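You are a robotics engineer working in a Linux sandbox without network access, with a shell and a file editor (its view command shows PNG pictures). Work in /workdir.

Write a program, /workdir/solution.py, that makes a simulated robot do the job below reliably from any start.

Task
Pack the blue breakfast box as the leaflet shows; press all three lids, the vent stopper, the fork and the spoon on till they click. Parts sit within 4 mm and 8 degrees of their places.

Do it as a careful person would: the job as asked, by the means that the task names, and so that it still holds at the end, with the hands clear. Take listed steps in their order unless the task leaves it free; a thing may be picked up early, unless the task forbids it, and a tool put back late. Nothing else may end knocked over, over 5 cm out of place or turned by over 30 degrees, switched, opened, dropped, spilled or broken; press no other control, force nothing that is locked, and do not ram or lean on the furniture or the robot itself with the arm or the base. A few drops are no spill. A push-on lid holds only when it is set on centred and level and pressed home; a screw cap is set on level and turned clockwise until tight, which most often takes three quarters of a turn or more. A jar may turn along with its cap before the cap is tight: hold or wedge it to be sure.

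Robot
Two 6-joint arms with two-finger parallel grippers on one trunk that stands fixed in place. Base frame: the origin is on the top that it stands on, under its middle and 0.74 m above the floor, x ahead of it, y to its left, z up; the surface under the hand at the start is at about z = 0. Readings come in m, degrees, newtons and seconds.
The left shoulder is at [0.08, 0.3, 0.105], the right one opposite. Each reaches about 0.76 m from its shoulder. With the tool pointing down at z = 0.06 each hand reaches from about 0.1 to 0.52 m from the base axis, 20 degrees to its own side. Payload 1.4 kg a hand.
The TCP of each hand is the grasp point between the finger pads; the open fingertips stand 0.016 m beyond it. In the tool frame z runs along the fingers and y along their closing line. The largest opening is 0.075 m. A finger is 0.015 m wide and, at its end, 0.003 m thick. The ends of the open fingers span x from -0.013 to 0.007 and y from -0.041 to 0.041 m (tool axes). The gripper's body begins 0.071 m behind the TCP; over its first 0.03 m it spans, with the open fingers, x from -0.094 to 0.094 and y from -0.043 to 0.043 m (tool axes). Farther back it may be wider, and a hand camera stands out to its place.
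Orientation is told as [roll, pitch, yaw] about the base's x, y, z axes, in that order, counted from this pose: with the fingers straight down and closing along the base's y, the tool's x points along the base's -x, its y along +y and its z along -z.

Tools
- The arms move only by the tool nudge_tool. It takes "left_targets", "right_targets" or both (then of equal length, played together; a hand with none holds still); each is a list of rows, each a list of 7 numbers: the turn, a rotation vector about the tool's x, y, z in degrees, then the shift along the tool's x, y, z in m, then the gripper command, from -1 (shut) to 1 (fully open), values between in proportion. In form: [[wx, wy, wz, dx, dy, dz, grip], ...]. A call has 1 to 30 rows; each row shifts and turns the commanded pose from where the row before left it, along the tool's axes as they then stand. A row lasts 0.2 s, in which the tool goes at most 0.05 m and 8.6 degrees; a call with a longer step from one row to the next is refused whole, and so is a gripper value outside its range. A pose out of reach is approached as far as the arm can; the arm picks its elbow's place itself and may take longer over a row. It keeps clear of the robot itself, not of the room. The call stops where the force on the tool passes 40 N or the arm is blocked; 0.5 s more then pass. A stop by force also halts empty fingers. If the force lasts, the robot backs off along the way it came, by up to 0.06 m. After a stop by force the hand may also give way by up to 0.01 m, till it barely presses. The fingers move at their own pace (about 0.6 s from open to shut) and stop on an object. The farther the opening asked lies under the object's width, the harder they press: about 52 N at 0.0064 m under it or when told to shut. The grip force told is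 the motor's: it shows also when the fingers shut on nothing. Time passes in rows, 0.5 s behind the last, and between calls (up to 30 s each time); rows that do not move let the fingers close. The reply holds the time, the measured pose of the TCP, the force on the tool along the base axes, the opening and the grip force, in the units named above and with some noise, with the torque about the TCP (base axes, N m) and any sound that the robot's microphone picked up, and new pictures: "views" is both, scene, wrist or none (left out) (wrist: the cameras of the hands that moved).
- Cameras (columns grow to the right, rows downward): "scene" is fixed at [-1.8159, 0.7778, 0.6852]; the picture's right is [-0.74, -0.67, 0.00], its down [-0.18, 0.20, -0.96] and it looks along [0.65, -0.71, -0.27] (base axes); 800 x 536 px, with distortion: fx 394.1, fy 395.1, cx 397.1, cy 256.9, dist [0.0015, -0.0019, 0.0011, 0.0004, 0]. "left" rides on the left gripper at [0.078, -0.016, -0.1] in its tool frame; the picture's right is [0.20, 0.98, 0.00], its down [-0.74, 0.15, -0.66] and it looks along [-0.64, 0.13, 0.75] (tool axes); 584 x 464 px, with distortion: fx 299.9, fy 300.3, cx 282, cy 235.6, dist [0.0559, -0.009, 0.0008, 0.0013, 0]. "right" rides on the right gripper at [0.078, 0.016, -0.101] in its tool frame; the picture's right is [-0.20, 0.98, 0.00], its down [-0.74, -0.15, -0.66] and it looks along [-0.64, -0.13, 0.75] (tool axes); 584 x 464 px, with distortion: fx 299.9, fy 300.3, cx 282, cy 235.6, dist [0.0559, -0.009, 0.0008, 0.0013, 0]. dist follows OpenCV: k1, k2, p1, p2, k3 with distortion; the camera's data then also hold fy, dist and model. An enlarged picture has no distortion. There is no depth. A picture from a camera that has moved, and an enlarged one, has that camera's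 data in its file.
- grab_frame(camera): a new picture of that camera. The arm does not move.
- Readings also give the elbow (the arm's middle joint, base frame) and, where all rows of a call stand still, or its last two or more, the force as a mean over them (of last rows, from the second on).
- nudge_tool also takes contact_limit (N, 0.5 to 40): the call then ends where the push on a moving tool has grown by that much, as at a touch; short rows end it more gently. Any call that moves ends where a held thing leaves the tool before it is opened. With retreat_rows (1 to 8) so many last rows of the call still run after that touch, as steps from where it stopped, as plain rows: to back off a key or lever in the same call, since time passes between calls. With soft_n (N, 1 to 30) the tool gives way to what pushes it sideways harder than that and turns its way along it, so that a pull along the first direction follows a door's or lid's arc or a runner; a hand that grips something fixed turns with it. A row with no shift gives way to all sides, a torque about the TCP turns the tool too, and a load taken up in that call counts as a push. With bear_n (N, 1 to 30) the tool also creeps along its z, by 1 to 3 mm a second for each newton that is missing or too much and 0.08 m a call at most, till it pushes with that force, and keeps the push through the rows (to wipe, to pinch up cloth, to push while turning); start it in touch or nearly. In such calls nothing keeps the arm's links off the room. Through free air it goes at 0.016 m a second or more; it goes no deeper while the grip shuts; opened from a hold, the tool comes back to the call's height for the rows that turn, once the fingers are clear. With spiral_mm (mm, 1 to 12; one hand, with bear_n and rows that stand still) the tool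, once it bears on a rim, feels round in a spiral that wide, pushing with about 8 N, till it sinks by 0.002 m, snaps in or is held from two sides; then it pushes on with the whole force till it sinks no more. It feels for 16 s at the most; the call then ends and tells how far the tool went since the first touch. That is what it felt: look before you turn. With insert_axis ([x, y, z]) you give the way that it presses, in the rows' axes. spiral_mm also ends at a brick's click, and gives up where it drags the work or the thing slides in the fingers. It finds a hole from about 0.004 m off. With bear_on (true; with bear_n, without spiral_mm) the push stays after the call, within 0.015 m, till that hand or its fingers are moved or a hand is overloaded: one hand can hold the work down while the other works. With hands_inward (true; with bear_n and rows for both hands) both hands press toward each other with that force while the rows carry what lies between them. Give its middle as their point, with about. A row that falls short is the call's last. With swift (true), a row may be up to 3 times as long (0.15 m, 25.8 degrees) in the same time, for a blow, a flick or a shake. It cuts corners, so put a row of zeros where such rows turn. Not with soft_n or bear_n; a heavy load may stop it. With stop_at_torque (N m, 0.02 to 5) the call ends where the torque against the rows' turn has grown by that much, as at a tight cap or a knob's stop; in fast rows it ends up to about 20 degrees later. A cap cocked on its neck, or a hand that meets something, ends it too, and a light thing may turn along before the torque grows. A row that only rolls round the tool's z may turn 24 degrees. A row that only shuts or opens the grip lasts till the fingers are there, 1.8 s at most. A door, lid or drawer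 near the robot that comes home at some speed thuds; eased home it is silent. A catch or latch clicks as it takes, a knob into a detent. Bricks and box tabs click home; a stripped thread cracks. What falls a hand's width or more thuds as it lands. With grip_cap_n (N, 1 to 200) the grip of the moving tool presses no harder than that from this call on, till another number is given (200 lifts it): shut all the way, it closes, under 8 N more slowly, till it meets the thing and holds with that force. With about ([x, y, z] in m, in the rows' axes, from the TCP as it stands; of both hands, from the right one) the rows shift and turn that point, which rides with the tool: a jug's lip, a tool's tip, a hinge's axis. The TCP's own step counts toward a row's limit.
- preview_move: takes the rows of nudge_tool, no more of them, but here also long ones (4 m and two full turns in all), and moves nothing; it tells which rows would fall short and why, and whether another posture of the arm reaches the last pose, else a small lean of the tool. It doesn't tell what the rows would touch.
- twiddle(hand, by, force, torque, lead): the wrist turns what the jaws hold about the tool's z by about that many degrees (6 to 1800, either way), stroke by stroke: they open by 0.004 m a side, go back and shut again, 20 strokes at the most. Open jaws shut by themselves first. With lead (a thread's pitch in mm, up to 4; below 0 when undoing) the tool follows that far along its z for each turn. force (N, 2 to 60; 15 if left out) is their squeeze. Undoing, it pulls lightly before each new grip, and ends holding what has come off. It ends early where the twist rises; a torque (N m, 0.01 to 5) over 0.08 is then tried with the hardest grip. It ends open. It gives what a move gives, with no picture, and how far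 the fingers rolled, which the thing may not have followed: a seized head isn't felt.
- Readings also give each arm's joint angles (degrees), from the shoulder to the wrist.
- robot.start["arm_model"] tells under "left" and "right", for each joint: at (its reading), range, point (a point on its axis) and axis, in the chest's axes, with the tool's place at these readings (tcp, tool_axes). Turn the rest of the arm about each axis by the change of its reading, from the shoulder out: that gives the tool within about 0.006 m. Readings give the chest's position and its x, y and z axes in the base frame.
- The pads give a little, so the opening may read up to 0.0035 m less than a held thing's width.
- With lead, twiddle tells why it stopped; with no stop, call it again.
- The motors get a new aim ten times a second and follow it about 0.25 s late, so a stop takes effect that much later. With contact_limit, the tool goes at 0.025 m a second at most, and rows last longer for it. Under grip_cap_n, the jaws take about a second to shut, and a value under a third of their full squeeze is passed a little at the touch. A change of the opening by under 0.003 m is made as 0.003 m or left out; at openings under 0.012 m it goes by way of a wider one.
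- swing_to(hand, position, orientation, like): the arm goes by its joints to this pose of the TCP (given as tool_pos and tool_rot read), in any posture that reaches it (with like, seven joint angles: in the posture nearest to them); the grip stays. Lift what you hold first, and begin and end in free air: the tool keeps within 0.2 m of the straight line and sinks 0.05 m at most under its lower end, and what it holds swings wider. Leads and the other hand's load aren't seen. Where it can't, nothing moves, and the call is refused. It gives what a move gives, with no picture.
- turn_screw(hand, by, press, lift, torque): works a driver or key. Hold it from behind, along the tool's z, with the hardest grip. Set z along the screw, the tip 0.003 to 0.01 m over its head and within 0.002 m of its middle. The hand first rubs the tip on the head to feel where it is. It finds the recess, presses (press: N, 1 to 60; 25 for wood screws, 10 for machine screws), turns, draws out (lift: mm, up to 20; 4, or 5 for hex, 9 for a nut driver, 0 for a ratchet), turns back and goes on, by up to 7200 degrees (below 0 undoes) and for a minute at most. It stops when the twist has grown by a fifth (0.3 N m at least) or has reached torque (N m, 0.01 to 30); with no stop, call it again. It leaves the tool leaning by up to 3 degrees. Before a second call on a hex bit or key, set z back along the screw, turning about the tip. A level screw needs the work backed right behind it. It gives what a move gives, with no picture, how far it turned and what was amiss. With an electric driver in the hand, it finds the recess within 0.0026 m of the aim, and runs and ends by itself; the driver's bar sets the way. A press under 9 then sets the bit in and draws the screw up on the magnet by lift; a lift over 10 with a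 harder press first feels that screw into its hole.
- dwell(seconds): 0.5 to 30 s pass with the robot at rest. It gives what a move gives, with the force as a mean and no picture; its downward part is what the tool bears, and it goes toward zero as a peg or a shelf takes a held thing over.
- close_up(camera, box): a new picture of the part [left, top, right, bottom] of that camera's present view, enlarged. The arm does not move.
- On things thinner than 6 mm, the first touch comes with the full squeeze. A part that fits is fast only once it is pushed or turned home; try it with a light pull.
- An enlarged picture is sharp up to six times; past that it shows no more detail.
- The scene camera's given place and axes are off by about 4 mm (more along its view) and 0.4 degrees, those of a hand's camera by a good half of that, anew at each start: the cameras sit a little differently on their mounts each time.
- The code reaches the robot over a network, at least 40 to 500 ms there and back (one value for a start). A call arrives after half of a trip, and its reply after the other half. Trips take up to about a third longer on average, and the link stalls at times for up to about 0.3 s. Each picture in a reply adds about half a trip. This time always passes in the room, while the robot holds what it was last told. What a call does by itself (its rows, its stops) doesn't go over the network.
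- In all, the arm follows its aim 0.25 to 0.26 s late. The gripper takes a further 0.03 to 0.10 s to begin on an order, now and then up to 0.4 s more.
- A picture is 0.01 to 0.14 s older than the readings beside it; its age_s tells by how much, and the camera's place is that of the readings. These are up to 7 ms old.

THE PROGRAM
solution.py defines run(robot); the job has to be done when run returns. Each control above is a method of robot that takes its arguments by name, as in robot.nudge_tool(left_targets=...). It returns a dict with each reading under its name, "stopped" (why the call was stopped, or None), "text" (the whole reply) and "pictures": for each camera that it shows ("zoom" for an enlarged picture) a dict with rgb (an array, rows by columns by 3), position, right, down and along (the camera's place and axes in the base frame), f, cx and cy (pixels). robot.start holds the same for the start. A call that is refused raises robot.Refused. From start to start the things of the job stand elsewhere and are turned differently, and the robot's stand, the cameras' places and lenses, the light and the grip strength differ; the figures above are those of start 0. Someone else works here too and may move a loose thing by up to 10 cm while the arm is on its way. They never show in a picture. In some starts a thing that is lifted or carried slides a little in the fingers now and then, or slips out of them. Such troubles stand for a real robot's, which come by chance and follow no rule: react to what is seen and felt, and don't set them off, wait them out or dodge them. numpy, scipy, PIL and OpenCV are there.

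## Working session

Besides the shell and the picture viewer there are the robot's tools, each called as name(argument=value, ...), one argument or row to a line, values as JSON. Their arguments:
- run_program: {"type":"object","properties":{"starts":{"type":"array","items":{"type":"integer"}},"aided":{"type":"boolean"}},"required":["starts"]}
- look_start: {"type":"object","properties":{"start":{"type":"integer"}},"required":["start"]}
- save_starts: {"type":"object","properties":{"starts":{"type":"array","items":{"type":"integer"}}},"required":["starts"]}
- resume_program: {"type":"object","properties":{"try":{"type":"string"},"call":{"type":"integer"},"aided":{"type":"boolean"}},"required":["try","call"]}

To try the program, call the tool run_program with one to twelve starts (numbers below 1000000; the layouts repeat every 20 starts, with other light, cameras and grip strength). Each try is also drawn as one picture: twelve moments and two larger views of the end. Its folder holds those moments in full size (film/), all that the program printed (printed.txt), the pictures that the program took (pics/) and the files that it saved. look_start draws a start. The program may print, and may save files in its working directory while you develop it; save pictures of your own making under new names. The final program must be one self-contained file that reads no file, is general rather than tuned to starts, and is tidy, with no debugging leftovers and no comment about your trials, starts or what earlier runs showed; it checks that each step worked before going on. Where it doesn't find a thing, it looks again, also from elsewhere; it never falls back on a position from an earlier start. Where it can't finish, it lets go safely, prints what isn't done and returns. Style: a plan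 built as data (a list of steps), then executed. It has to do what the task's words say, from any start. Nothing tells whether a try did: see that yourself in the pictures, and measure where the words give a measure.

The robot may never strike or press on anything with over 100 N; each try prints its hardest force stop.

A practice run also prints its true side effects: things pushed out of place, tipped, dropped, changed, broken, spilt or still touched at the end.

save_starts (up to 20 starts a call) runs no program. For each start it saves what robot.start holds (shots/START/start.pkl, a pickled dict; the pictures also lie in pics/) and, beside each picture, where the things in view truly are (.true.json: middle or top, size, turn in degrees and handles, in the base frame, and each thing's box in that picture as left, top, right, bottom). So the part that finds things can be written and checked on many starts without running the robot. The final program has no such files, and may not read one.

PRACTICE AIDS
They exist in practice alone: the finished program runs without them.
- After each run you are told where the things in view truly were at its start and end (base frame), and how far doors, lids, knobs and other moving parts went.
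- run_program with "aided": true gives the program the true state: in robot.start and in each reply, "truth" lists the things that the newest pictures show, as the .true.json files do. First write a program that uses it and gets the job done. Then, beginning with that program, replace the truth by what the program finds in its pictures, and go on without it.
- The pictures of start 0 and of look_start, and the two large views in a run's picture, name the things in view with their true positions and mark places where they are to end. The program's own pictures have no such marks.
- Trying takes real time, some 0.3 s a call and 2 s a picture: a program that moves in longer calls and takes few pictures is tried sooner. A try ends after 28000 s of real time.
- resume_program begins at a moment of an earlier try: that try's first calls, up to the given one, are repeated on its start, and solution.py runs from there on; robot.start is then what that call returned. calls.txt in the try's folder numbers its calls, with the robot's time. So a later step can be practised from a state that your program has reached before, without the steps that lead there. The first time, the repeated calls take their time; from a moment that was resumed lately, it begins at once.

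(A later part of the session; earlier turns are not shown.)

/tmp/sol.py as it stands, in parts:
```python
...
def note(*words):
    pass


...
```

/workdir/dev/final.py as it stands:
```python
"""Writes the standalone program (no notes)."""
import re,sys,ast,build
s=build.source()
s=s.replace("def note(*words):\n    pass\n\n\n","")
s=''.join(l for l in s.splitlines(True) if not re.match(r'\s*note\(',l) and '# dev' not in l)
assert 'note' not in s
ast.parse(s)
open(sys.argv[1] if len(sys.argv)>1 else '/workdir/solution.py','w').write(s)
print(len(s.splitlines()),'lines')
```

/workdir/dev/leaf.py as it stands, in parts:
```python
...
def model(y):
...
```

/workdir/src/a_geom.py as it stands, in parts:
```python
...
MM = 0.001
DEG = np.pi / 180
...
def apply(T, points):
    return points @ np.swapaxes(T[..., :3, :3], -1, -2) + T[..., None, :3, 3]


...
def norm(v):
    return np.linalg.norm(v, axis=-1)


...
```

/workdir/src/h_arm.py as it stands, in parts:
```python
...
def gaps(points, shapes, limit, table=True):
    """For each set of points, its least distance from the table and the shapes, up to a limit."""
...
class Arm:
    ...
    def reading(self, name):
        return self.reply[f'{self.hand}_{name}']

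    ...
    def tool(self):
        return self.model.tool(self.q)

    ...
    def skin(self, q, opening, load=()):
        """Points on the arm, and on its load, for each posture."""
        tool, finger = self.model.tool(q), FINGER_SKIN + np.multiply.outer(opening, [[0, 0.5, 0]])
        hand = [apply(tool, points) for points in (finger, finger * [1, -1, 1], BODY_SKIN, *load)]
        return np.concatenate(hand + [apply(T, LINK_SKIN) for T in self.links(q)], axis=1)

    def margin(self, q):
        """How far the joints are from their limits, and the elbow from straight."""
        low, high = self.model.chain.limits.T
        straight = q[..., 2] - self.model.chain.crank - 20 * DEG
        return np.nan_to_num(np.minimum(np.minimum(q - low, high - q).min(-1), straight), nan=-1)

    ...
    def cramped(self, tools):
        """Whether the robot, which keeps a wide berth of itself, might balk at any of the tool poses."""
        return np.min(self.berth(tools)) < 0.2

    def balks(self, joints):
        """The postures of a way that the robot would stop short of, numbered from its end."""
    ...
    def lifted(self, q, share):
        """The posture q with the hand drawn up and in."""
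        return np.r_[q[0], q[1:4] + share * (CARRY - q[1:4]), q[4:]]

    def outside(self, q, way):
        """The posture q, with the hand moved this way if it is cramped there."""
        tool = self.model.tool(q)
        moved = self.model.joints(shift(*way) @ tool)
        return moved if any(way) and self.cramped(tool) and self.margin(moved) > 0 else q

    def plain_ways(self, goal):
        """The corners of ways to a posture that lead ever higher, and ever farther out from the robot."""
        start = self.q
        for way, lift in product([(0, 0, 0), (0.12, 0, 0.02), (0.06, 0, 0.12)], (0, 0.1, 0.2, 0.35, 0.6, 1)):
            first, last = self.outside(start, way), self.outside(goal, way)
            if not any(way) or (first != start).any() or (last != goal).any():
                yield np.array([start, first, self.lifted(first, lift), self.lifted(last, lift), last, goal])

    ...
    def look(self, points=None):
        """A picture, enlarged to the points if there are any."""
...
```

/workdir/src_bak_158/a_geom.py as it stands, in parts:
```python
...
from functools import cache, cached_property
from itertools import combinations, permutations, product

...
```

```bash
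cd /workdir; sed -n 1,340p src/h_arm.py; cat dev/hard2.py; grep -n "chain\b" src/*.py; grep -n "corners" src/*.py
```

```text
# -------------------------------------------------------------------- moving

OPEN, SLACK = 0.075, 0.8
FINGER_SKIN = FINGERS[0].skin(3 * MM)
BODY_SKIN = np.vstack([PALM.skin(15 * MM), BRACKET.skin(15 * MM)])
LINK_SKIN = LINK.skin(30 * MM)
TIPS = shift(z=16 * MM)
CLASPS = [(0, 3.2), (2, 3.2), (-2, 3.2), (2, 2), (-2, 1.5), (3, 1), (-3, 0)]
CARRY = np.radians([-18, 100, 84])
MIRROR = {'left': np.ones(6), 'right': np.array([-1, 1, 1, 1, -1, -1])}


def gaps(points, shapes, limit, table=True):
    """For each set of points, its least distance from the table and the shapes, up to a limit."""
    least = np.minimum(points[..., 2] + (not table), limit)
    low, high = points.min((0, 1)) - limit, points.max((0, 1)) + limit
    for shape, T in shapes:
        corners = apply(T, shape.corners)
        if (corners.min(0) < high).all() and (corners.max(0) > low).all():
            local = apply(inverse(T), points)
            near = ((local > shape.low - limit) & (local < shape.high + limit)).all(-1)
            least[near] = np.minimum(least[near], shape.distance(local[near]))
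    return least.min(1)


class Arm:
    """One arm. Poses are true poses of the tool, as the calibrated model gives them."""

    def __init__(self, robot, hand):
        self.robot, self.hand = robot, hand
        self.model = Model(robot.start, hand)
        self.reply = robot.start
        self.aim, self.opening = read_pose(robot.start, hand), OPEN
        self.held, self.in_hand, self.gripped, self.snapped = None, None, 0.0, False
        picture = robot.start['pictures'][hand]
        self.size, self.f = np.array(picture['rgb'].shape[1::-1]), picture['f']

    def reading(self, name):
        return self.reply[f'{self.hand}_{name}']

    @property
    def q(self):
        return self.model.chain.solve(read_pose(self.reply, self.hand))

    @property
    def tool(self):
        return self.model.tool(self.q)

    @cached_property
    def stances(self):
        """Many postures with the hand over the table, and the camera's pose in each."""
        low, high = np.radians([(-100, -60, 45, 120, -70, -110), (70, 50, 150, 200, 70, 110)])
        q = np.random.default_rng(0).uniform(low, high, (300000, 6)) * MIRROR[self.hand]
        q[:, 3] -= q[:, 1] + q[:, 2]
        wrists = self.model.chain.frames(q)[3][:, :3, 3] - self.model.chain.base
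        q = q[(self.margin(q) > 4 * DEG) & (wrists[:, 0] * np.cos(q[:, 0]) + wrists[:, 1] * np.sin(q[:, 0]) > 0.08)]
        tools = self.model.tool(q)
        high = tools[:, 2, 3] > 0.09
        return q[high], tools[high] @ self.model.mount

    def links(self, q):
        """The poses of the pieces that make up the arm from the shoulder to the wrist."""
        shoulder, elbow, end = (self.model.foot @ T for T in self.model.chain.frames(q)[:3])
        return [shoulder @ shift(z=0.15), elbow, elbow @ shift(z=0.14), end @ shift(z=-0.02)]

    def shapes(self, q=None):
        """The shapes of the arm and its load, now or in the posture q."""
        q = self.q if q is None else q
        tool = self.model.tool(q)
        load = [(self.held.kind.shape, tool @ self.in_hand)] if self.held else []
        return hand_shapes(tool, self.reading('width')) + [(BRACKET, tool)] + [(LINK, T) for T in self.links(q)] + load

    def skin(self, q, opening, load=()):
        """Points on the arm, and on its load, for each posture."""
        tool, finger = self.model.tool(q), FINGER_SKIN + np.multiply.outer(opening, [[0, 0.5, 0]])
        hand = [apply(tool, points) for points in (finger, finger * [1, -1, 1], BODY_SKIN, *load)]
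        return np.concatenate(hand + [apply(T, LINK_SKIN) for T in self.links(q)], axis=1)

    def margin(self, q):
        """How far the joints are from their limits, and the elbow from straight."""
        low, high = self.model.chain.limits.T
        straight = q[..., 2] - self.model.chain.crank - 20 * DEG
        return np.nan_to_num(np.minimum(np.minimum(q - low, high - q).min(-1), straight), nan=-1)

    def mind_load(self, slipped):
        """Keeps track of the load. After a slip, or if they are slack, the fingers get time to shut."""
        for wait in (slipped, False):
            if wait or self.reading('gripper_force') < SLACK:
                self.reply = self.robot.nudge_tool(**{self.hand + '_targets': [[0] * 6 + [-1]] * 12})
        self.held.pose = self.tool @ self.in_hand
        if self.reading('width') < 0.3 * self.gripped:
            self.held.lost, self.held = True, None
            self.rise(HOVER)
            raise Setback('the hand is empty')

    def row(self, step):
        return [*np.degrees(step[:3]).tolist(), *step[3:].tolist(), 2 * min(self.opening / OPEN, 1) - 1]

    def send(self, path, touching=False, **options):
        """Leads the tool through read poses; gives why it was stopped, if it was.

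        In free air the steps count from where the tool is, which makes up for its sag;
        in touch they count from where it was last aimed.
        """
        rows, last = [], self.aim if touching else read_pose(self.reply, self.hand)
        for T in path:
            whole = twist(inverse(last) @ T)
            count = int(max(norm(whole[:3]) / (8 * DEG), norm(whole[3:]) / 0.045)) + 1
            for i in range(count):
                rows.append(self.row(twist(inverse(untwist(whole * i / count)) @ untwist(whole * (i + 1) / count))))
            last = T
        for i in range(0, len(rows), 30):
            self.reply = self.robot.nudge_tool(**{self.hand + '_targets': rows[i:i + 30]}, **options)
            self.snapped |= any(word in str(self.reply.get('heard')) for word in ('snap', 'click'))
            stopped = self.reply['stopped']
            self.aim = read_pose(self.reply, self.hand) if stopped else last
            slipped = 'left the tool' in str(stopped)
            if self.held:
                self.mind_load(slipped)
            if slipped:
                return self.send(path[np.abs(path - self.aim).sum((1, 2)).argmin():], touching=touching, **options)
            if stopped:
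                return stopped

    def follow(self, joints, **options):
        if (self.margin(joints) < -15 * DEG).any():
            raise Setback('a pose is out of reach')
        return self.send(self.model.chain.forward(joints), **options)

    def grip(self, opening, **options):
        self.opening = opening
        return self.send([self.aim], touching=True, **options)

    def clasp(self, kind, T, width):
        """Shuts the fingers on a part, with the tool at T; tells whether they have stopped on something as wide as it.

        On a soft part they are told to stay wide enough not to dent it. It holds only once it has given way;
        met flat, it stops the fingers too soon, so they try again aslant.
        """
        wide = self.opening
        for roll, give in CLASPS if kind.soft else CLASPS[:1]:
            if roll:
                self.grip(wide)
                self.plumb(T @ TIPS @ spin(0, roll * DEG) @ inverse(TIPS), contact_limit=15)
            for _ in range(2):
                self.grip(kind.least * MM)
            less = width - self.reading('width')
            if less > give * MM:
                break
        most = min((14 if kind.soft else 6) * MM, 0.7 * width)
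        return self.reading('gripper_force') > SLACK and -4 * MM < less < most

    def reach_to(self, point):
        return norm(self.model.chain.base - point)

    def height_over(self, T):
        return self.tool[2, 3] - T[2, 3]

    def plumb(self, T, step=5 * MM, way=UP, **options):
        """Moves the tool onto the line that leads up from T this way, and then along it to T."""
        height = self.height_over(T)
        heights = np.linspace(height, 0, int(abs(height) / step) + 2)[1:]
        return self.follow(self.model.joints(np.array([shift(*z * way) @ T for z in heights])), **options)

    def above(self, T, height):
        """The pose T lifted by this height, or as far as the joints let it."""
        poses = np.array([shift(z=z) @ T for z in np.arange(height, -5 * MM, -5 * MM).clip(0)])
        return poses[np.argmax(np.r_[self.margin(self.model.joints(poses[:-1])) > 0, True])]

    def rise(self, height, step=12 * MM):
        self.plumb(self.above(self.tool, max(height, 1 * MM)), step)

    def lower(self, T, *pauses, way=UP):
        """Lowers the tool gently onto T, setting it in line at each pause; gives how far above T it ends.

        Friction can stop the arm too, so a stop counts only if a short push gets no further.
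        """
        for pause in [p for p in pauses if p < self.height_over(T) - 1 * MM] + [0]:
            goal = shift(*pause * way) @ T
            while self.plumb(goal, way=way, contact_limit=15) and self.height_over(goal) > 2 * MM:
                before = self.height_over(goal)
                self.plumb(shift(*max(before - 6 * MM, 0) * way) @ goal, way=way)
                if before - self.height_over(goal) < 2.5 * MM or self.height_over(goal) < 2 * MM:
                    break
            if self.height_over(goal) > 3 * MM:
                self.ease()
                break
        return self.height_over(T)

    def press(self):
        """Pushes the load straight down, harder and harder, until it snaps in."""
        q, chain = self.q, self.model.chain
        wind_up = chain.wind_up(q, self.in_hand[:3, 3])
        for force in range(10, 71, 5):
            if self.snapped or self.send([chain.forward(q + force * wind_up)] * 2, touching=True):
                break
            note('press', force, twist(inverse(chain.forward(q)) @ chain.forward(self.q)))
            if self.reading('ft_force')[2] > 36:
                break
        self.ease()

    def ease(self):
        """Takes the push off."""
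        self.send([read_pose(self.reply, self.hand)] * 2, touching=True)

    def roomiest(self, T, width, shapes):
        """The opening at which the fingers, with the tool at T, are farthest from both a part and the shapes."""
        plays = np.arange(1.5, 7, 0.5) * MM
        fingers = np.array([FINGER_SKIN + [0, width / 2 + play, 0] for play in plays])
        room = gaps(apply(T, np.concatenate([fingers, fingers * [1, -1, 1]], axis=1)), shapes, 8 * MM, table=False)
        return max(width + 2 * plays[np.minimum(np.minimum.accumulate(room), plays).argmax()], 12.5 * MM)

    def berth(self, tools):
        """How far the palm is from the nearer shoulder, and from the pole."""
        palm = (inverse(self.model.foot) @ tools)[..., :3, :] @ [-0.023, 0, -0.068, 1]
        aside = norm(np.abs(palm[..., :2]) - np.abs(self.model.chain.base[:2]))
        return np.hypot(aside, (palm[..., 2] - 0.075).clip(0)), norm(palm[..., :2])

    def cramped(self, tools):
        """Whether the robot, which keeps a wide berth of itself, might balk at any of the tool poses."""
        return np.min(self.berth(tools)) < 0.2

    def balks(self, joints):
        """The postures of a way that the robot would stop short of, numbered from its end."""
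        poses = self.model.chain.forward(np.vstack([self.q, joints]))
        rows = [self.row(twist(step))[:6] + [1] for step in inverse(poses[:-1]) @ poses[1:]]
        try:
            preview = self.robot.preview_move(**{self.hand + '_targets': rows})
        except self.robot.Refused:
            return set()
        short = re.search(r'short: row ([\d, ]+)', preview['text'])
        note('allows', self.hand, poses[-1, :3, 3] * 1000, short and short.string[:150])
        return {len(rows) - int(row) for row in short[1].split(',')} if short else set()

    def tightness(self, T):
        """A cost if the robot only just lets the tool come down on T, and inf if it doesn't."""
        around = [shift(x * MM, y * MM) @ T for x, y in ((5, 0), (0, 5), (-5, 0), (0, -5))]
        descent = [self.above(T, HOVER), self.above(T, HOVER / 2), shift(z=-4 * MM) @ T]
        joints = self.model.joints(np.array(descent + around))
        balks = self.balks(np.vstack([np.linspace(self.q, self.lifted(joints[0], 0.5), 6)[1:], joints]))
        return np.inf if balks & {4, 5, 6} else 4 * bool(balks & {0, 1, 2, 3})

    def lifted(self, q, share):
        """The posture q with the hand drawn up and in."""
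        return np.r_[q[0], q[1:4] + share * (CARRY - q[1:4]), q[4:]]

    def outside(self, q, way):
        """The posture q, with the hand moved this way if it is cramped there."""
        tool = self.model.tool(q)
        moved = self.model.joints(shift(*way) @ tool)
        return moved if any(way) and self.cramped(tool) and self.margin(moved) > 0 else q

    def plain_ways(self, goal):
        """The corners of ways to a posture that lead ever higher, and ever farther out from the robot."""
        start = self.q
        for way, lift in product([(0, 0, 0), (0.12, 0, 0.02), (0.06, 0, 0.12)], (0, 0.1, 0.2, 0.35, 0.6, 1)):
            first, last = self.outside(start, way), self.outside(goal, way)
            if not any(way) or (first != start).any() or (last != goal).any():
                yield np.array([start, first, self.lifted(first, lift), self.lifted(last, lift), last, goal])

    def trace(self, corners):
        """The postures along a way, after the first."""
        pace = 0.05 if self.held else 0.09
        return np.vstack([np.linspace(a, b, int(np.abs(b - a).max() / pace) + 2)[1:]
                          for a, b in zip(corners, corners[1:]) if (a != b).any()])

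    def shortfall(self, corners, shapes, limit):
        """How much room a way lacks in all; unless that is over the limit, the robot is asked about it too."""
        load = [apply(self.in_hand, self.held.kind.shape.skin(10 * MM))] if self.held else []
        path, opening = self.trace(corners), max(self.opening, self.reading('width'))
        room = gaps(self.skin(np.vstack([corners[0], path]), opening, load), shapes, 30 * MM)
        steps = np.arange(len(room))
        wanted = np.minimum(np.minimum(room[0] + 4 * MM * steps, room[-1] + 4 * MM * steps[::-1]), 28 * MM)
        lack = norm((wanted - room - 3 * MM).clip(0))
        if lack < limit and self.cramped(self.model.tool(path)):
            lack += 40 * MM * bool(self.balks(path[::-(len(path) // 30 + 1)][::-1]) - {0})
        return lack

    def route(self, goal, shapes):
        """A way through joint space that keeps clear of the shapes and the robot.

        If none of the plain ways does, the best of them is bent, a little at a time.
        """
        best, least, chance = None, np.inf, np.random.default_rng(0)

        def bent_ways():
            for _ in range(200 * (least > 5 * MM)):
                corners, i = best.copy(), chance.integers(1, 5)
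                some = slice(i, chance.integers(i, 5) + 1)
                corners[some] += chance.normal(0, 6 * DEG, 6)
                if self.margin(corners[some]).min() > 0:
                    yield corners

        for corners in chain(self.plain_ways(goal), bent_ways()):
            lack = self.shortfall(corners, shapes, least - 1 * MM)
            if lack < least - 1 * MM:
                best, least = corners, lack
            if least < 1 * MM:
                break
        note('route', self.hand, least * 1000)
        return self.trace(best)

    def look(self, points=None):
        """A picture, enlarged to the points if there are any."""
        low, high = np.zeros(2), self.size
        if points is not None:
            local = apply(inverse(self.tool @ self.model.mount), points)
            pixels = local[:, :2] / local[:, 2:].clip(1e-3) * self.f + self.size / 2
            half = self.size * np.clip((np.ptp(pixels, axis=0) / self.size).max() / 2 + 0.06, 0.15, 0.5)
            middle = np.clip((pixels.min(0) + pixels.max(0)) / 2, half, self.size - half)
            low, high = middle - half, middle + half
        picture = self.robot.close_up(camera=self.hand, box=np.r_[low, high].astype(int).tolist())['pictures']['zoom']
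        return View(self.model, self.q, self.reading('width'), picture)
from rp import *
import io,textwrap
from multiprocessing import Pool
exec(textwrap.dedent(open('old_route.txt').read()).replace('def route','def old_route'))
def stats(arm,path,shapes):
    load=[apply(arm.in_hand,arm.held.kind.shape.skin(10*MM))] if arm.held else []
    P=np.vstack([arm.q,path]); room=gaps(arm.skin(P,max(arm.opening,arm.reading('width')),load),shapes,30*MM); steps=np.arange(len(room))
    wanted=np.minimum(np.minimum(room[0]+4*MM*steps,room[-1]+4*MM*steps[::-1]),28*MM); T=arm.model.tool(P)
    tilt=np.degrees(np.arccos((T@arm.in_hand)[:,2,2])).max() if arm.held else 0
    return (room-wanted).min()*1000+3,'n%d least %.1f tilt %.0f berth %.0f %.0f'%(len(path),room.min()*1000,tilt,*(b.min()*1000 for b in arm.berth(T)))
def both(run,arm,goal,shapes,path):
    s,t=stats(arm,path,shapes)
    if s<=-3:
        asked=[]; arm.balks=lambda j:asked.append(1) or set(); t0=time.time(); p=Arm.route(arm,goal,shapes); t0=time.time()-t0; del arm.balks
        s2,t2=stats(arm,p,shapes); print(run[-3:],arm.hand,arm.held and arm.held.name,'| old %.1f %s | new %.1f %s | %d previews %.1fs'%(s,t,s2,t2,len(asked),t0),flush=True)
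def work(c):
    run,state,stop=c
    robot,packer,i=replay(run,state,stop,io.StringIO())
    for arm in packer.arms:
        def route(goal,shapes,arm=arm):
            if run.endswith('564') and arm.held:
                g=pickle.load(open('/tmp/r584.pkl','rb'))[1]; arm.balks=lambda j:set(); p=old_route(arm,g,shapes); del arm.balks; both('584',arm,g,shapes,p); raise rec.End()
            path=old_route(arm,goal,shapes); both(run,arm,goal,shapes,path); return path
        arm.route=route
    try:
        for step in PLAN[i:]: packer.do(step)
    except rec.End: pass
if __name__=='__main__':
    C=[('158_start564',163,400),('158_start557',144,153),('158_start557',330,357),('158_start558',142,165),('158_start562',312,343),('158_start567',174,254),('158_start567',475,504),('158_start560',142,150)]
    with Pool(2) as p: p.map(work,C,1)
src/a_geom.py:13:from itertools import chain, combinations, permutations, product
src/b_chain.py:85:        self.chain = Chain(start, hand)
src/b_chain.py:91:        self.foot = shift(*self.chain.base[:2]) @ untwist(errors[6:12]) @ shift(*-self.chain.base[:2])
src/b_chain.py:95:        loads = self.chain.loads(q)
src/b_chain.py:102:        return self.foot @ self.chain.forward(q + self.slack(q))
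src/b_chain.py:106:        q = self.chain.solve(inverse(self.foot) @ T)
src/h_arm.py:45:        return self.model.chain.solve(read_pose(self.reply, self.hand))
src/h_arm.py:57:        wrists = self.model.chain.frames(q)[3][:, :3, 3] - self.model.chain.base
src/h_arm.py:65:        shoulder, elbow, end = (self.model.foot @ T for T in self.model.chain.frames(q)[:3])
src/h_arm.py:83:        low, high = self.model.chain.limits.T
src/h_arm.py:84:        straight = q[..., 2] - self.model.chain.crank - 20 * DEG
src/h_arm.py:130:        return self.send(self.model.chain.forward(joints), **options)
src/h_arm.py:156:        return norm(self.model.chain.base - point)
src/h_arm.py:194:        q, chain = self.q, self.model.chain
src/h_arm.py:195:        wind_up = chain.wind_up(q, self.in_hand[:3, 3])
src/h_arm.py:197:            if self.snapped or self.send([chain.forward(q + force * wind_up)] * 2, touching=True):
src/h_arm.py:199:            note('press', force, twist(inverse(chain.forward(q)) @ chain.forward(self.q)))
src/h_arm.py:218:        aside = norm(np.abs(palm[..., :2]) - np.abs(self.model.chain.base[:2]))
src/h_arm.py:227:        poses = self.model.chain.forward(np.vstack([self.q, joints]))
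src/h_arm.py:296:        for corners in chain(self.plain_ways(goal), bent_ways()):
src/j_skills.py:69:            (FOOT, arm.model.foot @ shift(*arm.model.chain.base[:2])) for arm in self.arms]
src/c_shape.py:6:    """The corners of a cuboid; each argument holds its two bounds."""
src/c_shape.py:49:        self.corners = np.vstack(self.solids)
src/c_shape.py:50:        self.low, self.high = self.corners.min(0), self.corners.max(0)
src/c_shape.py:77:        points = [self.corners]
src/c_shape.py:88:        """How far points lie outside; less than the truth near corners."""
src/d_parts.py:8:    """A divider's plate, with its chamfered corners."""
src/d_parts.py:116:        return [shift(z=-apply(T, self.shape.corners)[:, 2].min()) @ T for T in rests]
src/d_parts.py:121:        return np.ptp(self.shape.corners, axis=0)[:2].min() > 10 * MM
src/g_world.py:71:    for solid in [shape.corners] if shape is BOX else shape.solids:
src/g_world.py:170:        points = apply(T, thing.kind.shape.corners)
src/g_world.py:308:        known = [footprint(shape, T) * apply(T, shape.corners)[:, 2].max() for shape, T in self.shapes(thing)]
src/h_arm.py:20:        corners = apply(T, shape.corners)
src/h_arm.py:21:        if (corners.min(0) < high).all() and (corners.max(0) > low).all():
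src/h_arm.py:256:        """The corners of ways to a posture that lead ever higher, and ever farther out from the robot."""
src/h_arm.py:263:    def trace(self, corners):
src/h_arm.py:267:                          for a, b in zip(corners, corners[1:]) if (a != b).any()])
src/h_arm.py:269:    def shortfall(self, corners, shapes, limit):
src/h_arm.py:272:        path, opening = self.trace(corners), max(self.opening, self.reading('width'))
src/h_arm.py:273:        room = gaps(self.skin(np.vstack([corners[0], path]), opening, load), shapes, 30 * MM)
src/h_arm.py:290:                corners, i = best.copy(), chance.integers(1, 5)
src/h_arm.py:292:                corners[some] += chance.normal(0, 6 * DEG, 6)
src/h_arm.py:293:                if self.margin(corners[some]).min() > 0:
src/h_arm.py:294:                    yield corners
src/h_arm.py:296:        for corners in chain(self.plain_ways(goal), bent_ways()):
src/h_arm.py:297:            lack = self.shortfall(corners, shapes, least - 1 * MM)
src/h_arm.py:299:                best, least = corners, lack
src/i_holds.py:9:OUTLINE = np.vstack([PALM.skin(40 * MM), BRACKET.corners[:8]])
src/i_holds.py:10:PROFILE = np.vstack([OUTLINE, np.unique(FINGERS[0].corners * [1, 0, 1], axis=0)])
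src/j_skills.py:17:def corners(shape, T):
src/j_skills.py:22:    """How far a part at T is off its seat: the most that any of its corners is aside, and its height."""
src/j_skills.py:24:    off = corners(shape, turned) - corners(shape, np.eye(4)) if shape.radius > 0.035 else turned[None, :3, 3]
src/j_skills.py:131:                views.append(arm.look(corners(thing.kind.shape, thing.pose)))
src/j_skills.py:185:        top = max(apply(t.pose, t.kind.shape.corners)[:, 2].max() for t in [thing] + marks)
src/j_skills.py:240:        view = watcher.look(np.vstack([corners(t.kind.shape, t.pose) for t in (mark, *others)]))
```

```bash
cd /workdir; cat dev/ed.py; python3 - <<'EOF'
import re
p='src/h_arm.py'; s=open(p).read()
a=s.index('    def plain_ways'); b=s.index('    def look(self')
new='''    def plain_ways(self, goal):
        """The bends of ways to a posture that lead ever higher, and ever farther out from the robot."""
        start = self.q
        for way, lift in product([(0, 0, 0), (0.12, 0, 0.02), (0.06, 0, 0.12)], (0, 0.1, 0.2, 0.35, 0.6, 1)):
            first, last = self.outside(start, way), self.outside(goal, way)
            if not any(way) or (first != start).any() or (last != goal).any():
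                yield np.array([start, first, self.lifted(first, lift), self.lifted(last, lift), last, goal])

    def trace(self, bends):
        """The postures along a way, after the first."""
        pace = 0.05 if self.held else 0.09
        return np.vstack([np.linspace(a, b, int(np.abs(b - a).max() / pace) + 2)[1:]
                          for a, b in zip(bends, bends[1:]) if (a != b).any()])

    def tilt(self, bends):
        """The most that the load, if there is one, is tilted along a way."""
        ups = self.model.tool(self.trace(bends))[:, 2, :3]
        return np.arccos((ups @ self.tool[2, :3]).min().clip(-1, 1)) if self.held else 0

    def shortfall(self, bends, shapes, limit):
        """How much room a way lacks in all; unless that is over the limit, the robot is asked about it too."""
        load = [apply(self.in_hand, self.held.kind.shape.skin(10 * MM))] if self.held else []
        path, opening = self.trace(bends), max(self.opening, self.reading('width'))
        room = gaps(self.skin(np.vstack([bends[0], path]), opening, load), shapes, 30 * MM)
        steps = np.arange(len(room))
        wanted = np.minimum(np.minimum(room[0] + 4 * MM * steps, room[-1] + 4 * MM * steps[::-1]), 28 * MM)
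        lack = norm((wanted - room - 3 * MM).clip(0))
        if lack < limit and self.cramped(self.model.tool(path)):
            lack += 40 * MM * bool(self.balks(path[::-(len(path) // 30 + 1)][::-1]) - {0})
        return lack

    def route(self, goal, shapes):
        """A way through joint space that keeps clear of the shapes and the robot.

        If none of the plain ways does, the best of them is bent, a little at a time.
        """
        best, least, chance = None, np.inf, np.random.default_rng(0)

        def ways():
            yield from self.plain_ways(goal)
            steepest = max(self.tilt(best), 25 * DEG)
            for _ in range(300 * (least > 5 * MM)):
                bent, i = best.copy(), chance.integers(1, 5)
                some = slice(i, chance.integers(i, 5) + 1)
                bent[some] += chance.normal(0, 6 * DEG, 6)
                if self.margin(bent[some]).min() > 0 and self.tilt(bent) <= steepest:
                    yield bent

        for bends in ways():
            lack = self.shortfall(bends, shapes, least - 1 * MM)
            if lack < least - 1 * MM:
                best, least = bends, lack
            if least < 1 * MM:
                break
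        note('route', self.hand, least * 1000)
        return self.trace(best)

'''
open(p,'w').write(s[:a]+new+s[b:])
p='src/a_geom.py'; s=open(p).read()
open(p,'w').write(s.replace('from itertools import chain, combinations','from itertools import combinations'))
EOF
cat py; time timeout 200 ./py hard2.py
```

```text
def edit(p,*pairs):
    p='/workdir/'+p; s=open(p).read()
    for a,b in pairs:
        assert s.count(a)==1,(p,a,s.count(a))
        s=s.replace(a,b)
    open(p,'w').write(s)
def between(p,start,end,new):
    p='/workdir/'+p; s=open(p).read(); assert s.count(start)==1,(start,s.count(start)); a=s.index(start); b=s.index(end,a+1) if end else len(s)
    open(p,'w').write(s[:a]+new+s[b:])
#!/bin/bash
cd /workdir/dev; PYTHONPATH=$PYTHONPATH:/workdir/dev exec python "$@"
557 right None | old -39.6 n41 least -14.6 tilt 0 berth 168 159 | new -0.1 n44 least 6.1 tilt 0 berth 168 198 | 5 previews 3.0s
557 right second sandwich | old -17.2 n42 least 7.8 tilt 0 berth 203 163 | new 3.0 n64 least 15.0 tilt 25 berth 203 163 | 8 previews 12.1s
558 right None | old -17.1 n32 least 7.9 tilt 0 berth 193 174 | new 2.7 n35 least 27.7 tilt 0 berth 193 188 | 3 previews 0.6s
558 right green pot | old -3.6 n19 least 15.0 tilt 0 berth 193 215 | new -4.1 n23 least 15.0 tilt 1 berth 193 198 | 1 previews 0.5s
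584 right red pot lid | old -26.1 n76 least -1.1 tilt 18 berth 188 141 | new -0.0 n81 least 23.8 tilt 23 berth 188 141 | 12 previews 20.7s
562 right second sandwich | old -12.6 n33 least 11.3 tilt 2 berth 324 179 | new 0.7 n42 least 15.0 tilt 16 berth 324 184 | 4 previews 2.7s
567 left None | old -19.0 n33 least 6.0 tilt 0 berth 296 166 | new 5.0 n37 least 30.0 tilt 0 berth 296 166 | 3 previews 1.4s
560 right None | old -13.0 n25 least 12.0 tilt 0 berth 194 181 | new 1.9 n28 least 26.9 tilt 0 berth 194 194 | 3 previews 0.5s
567 right red pot lid | old -18.9 n22 least 6.1 tilt 0 berth 190 148 | new -0.0 n27 least 11.2 tilt 25 berth 190 148 | 4 previews 3.7s
567 right None | old -4.7 n21 least 16.6 tilt 0 berth 268 165 | new 1.9 n25 least 20.3 tilt 0 berth 268 165 | 5 previews 1.1s
567 right red pot lid | old -3.9 n24 least 16.2 tilt 6 berth 266 139 | new 3.0 n22 least 16.2 tilt 16 berth 266 164 | 3 previews 1.4s
real	1m24.366s
user	2m28.278s
sys	0m1.445s
```

```bash
cd /workdir; rm -rf src_bak_163; cp -r src src_bak_163; ./py final.py; cp solution.py dev/standalone_163.py; wc -l solution.py; awk 'length>120' solution.py | wc -l; grep -n "note(" solution.py; python -m pyflakes solution.py 2>&1 | head; python -c "import solution; print(solution.run)"; diff dev/standalone_158.py solution.py | wc -l
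```

```text
2199 lines
2199 solution.py
0
python3.13: No module named pyflakes
<function run at 0x7f4fdb669440>
77
```

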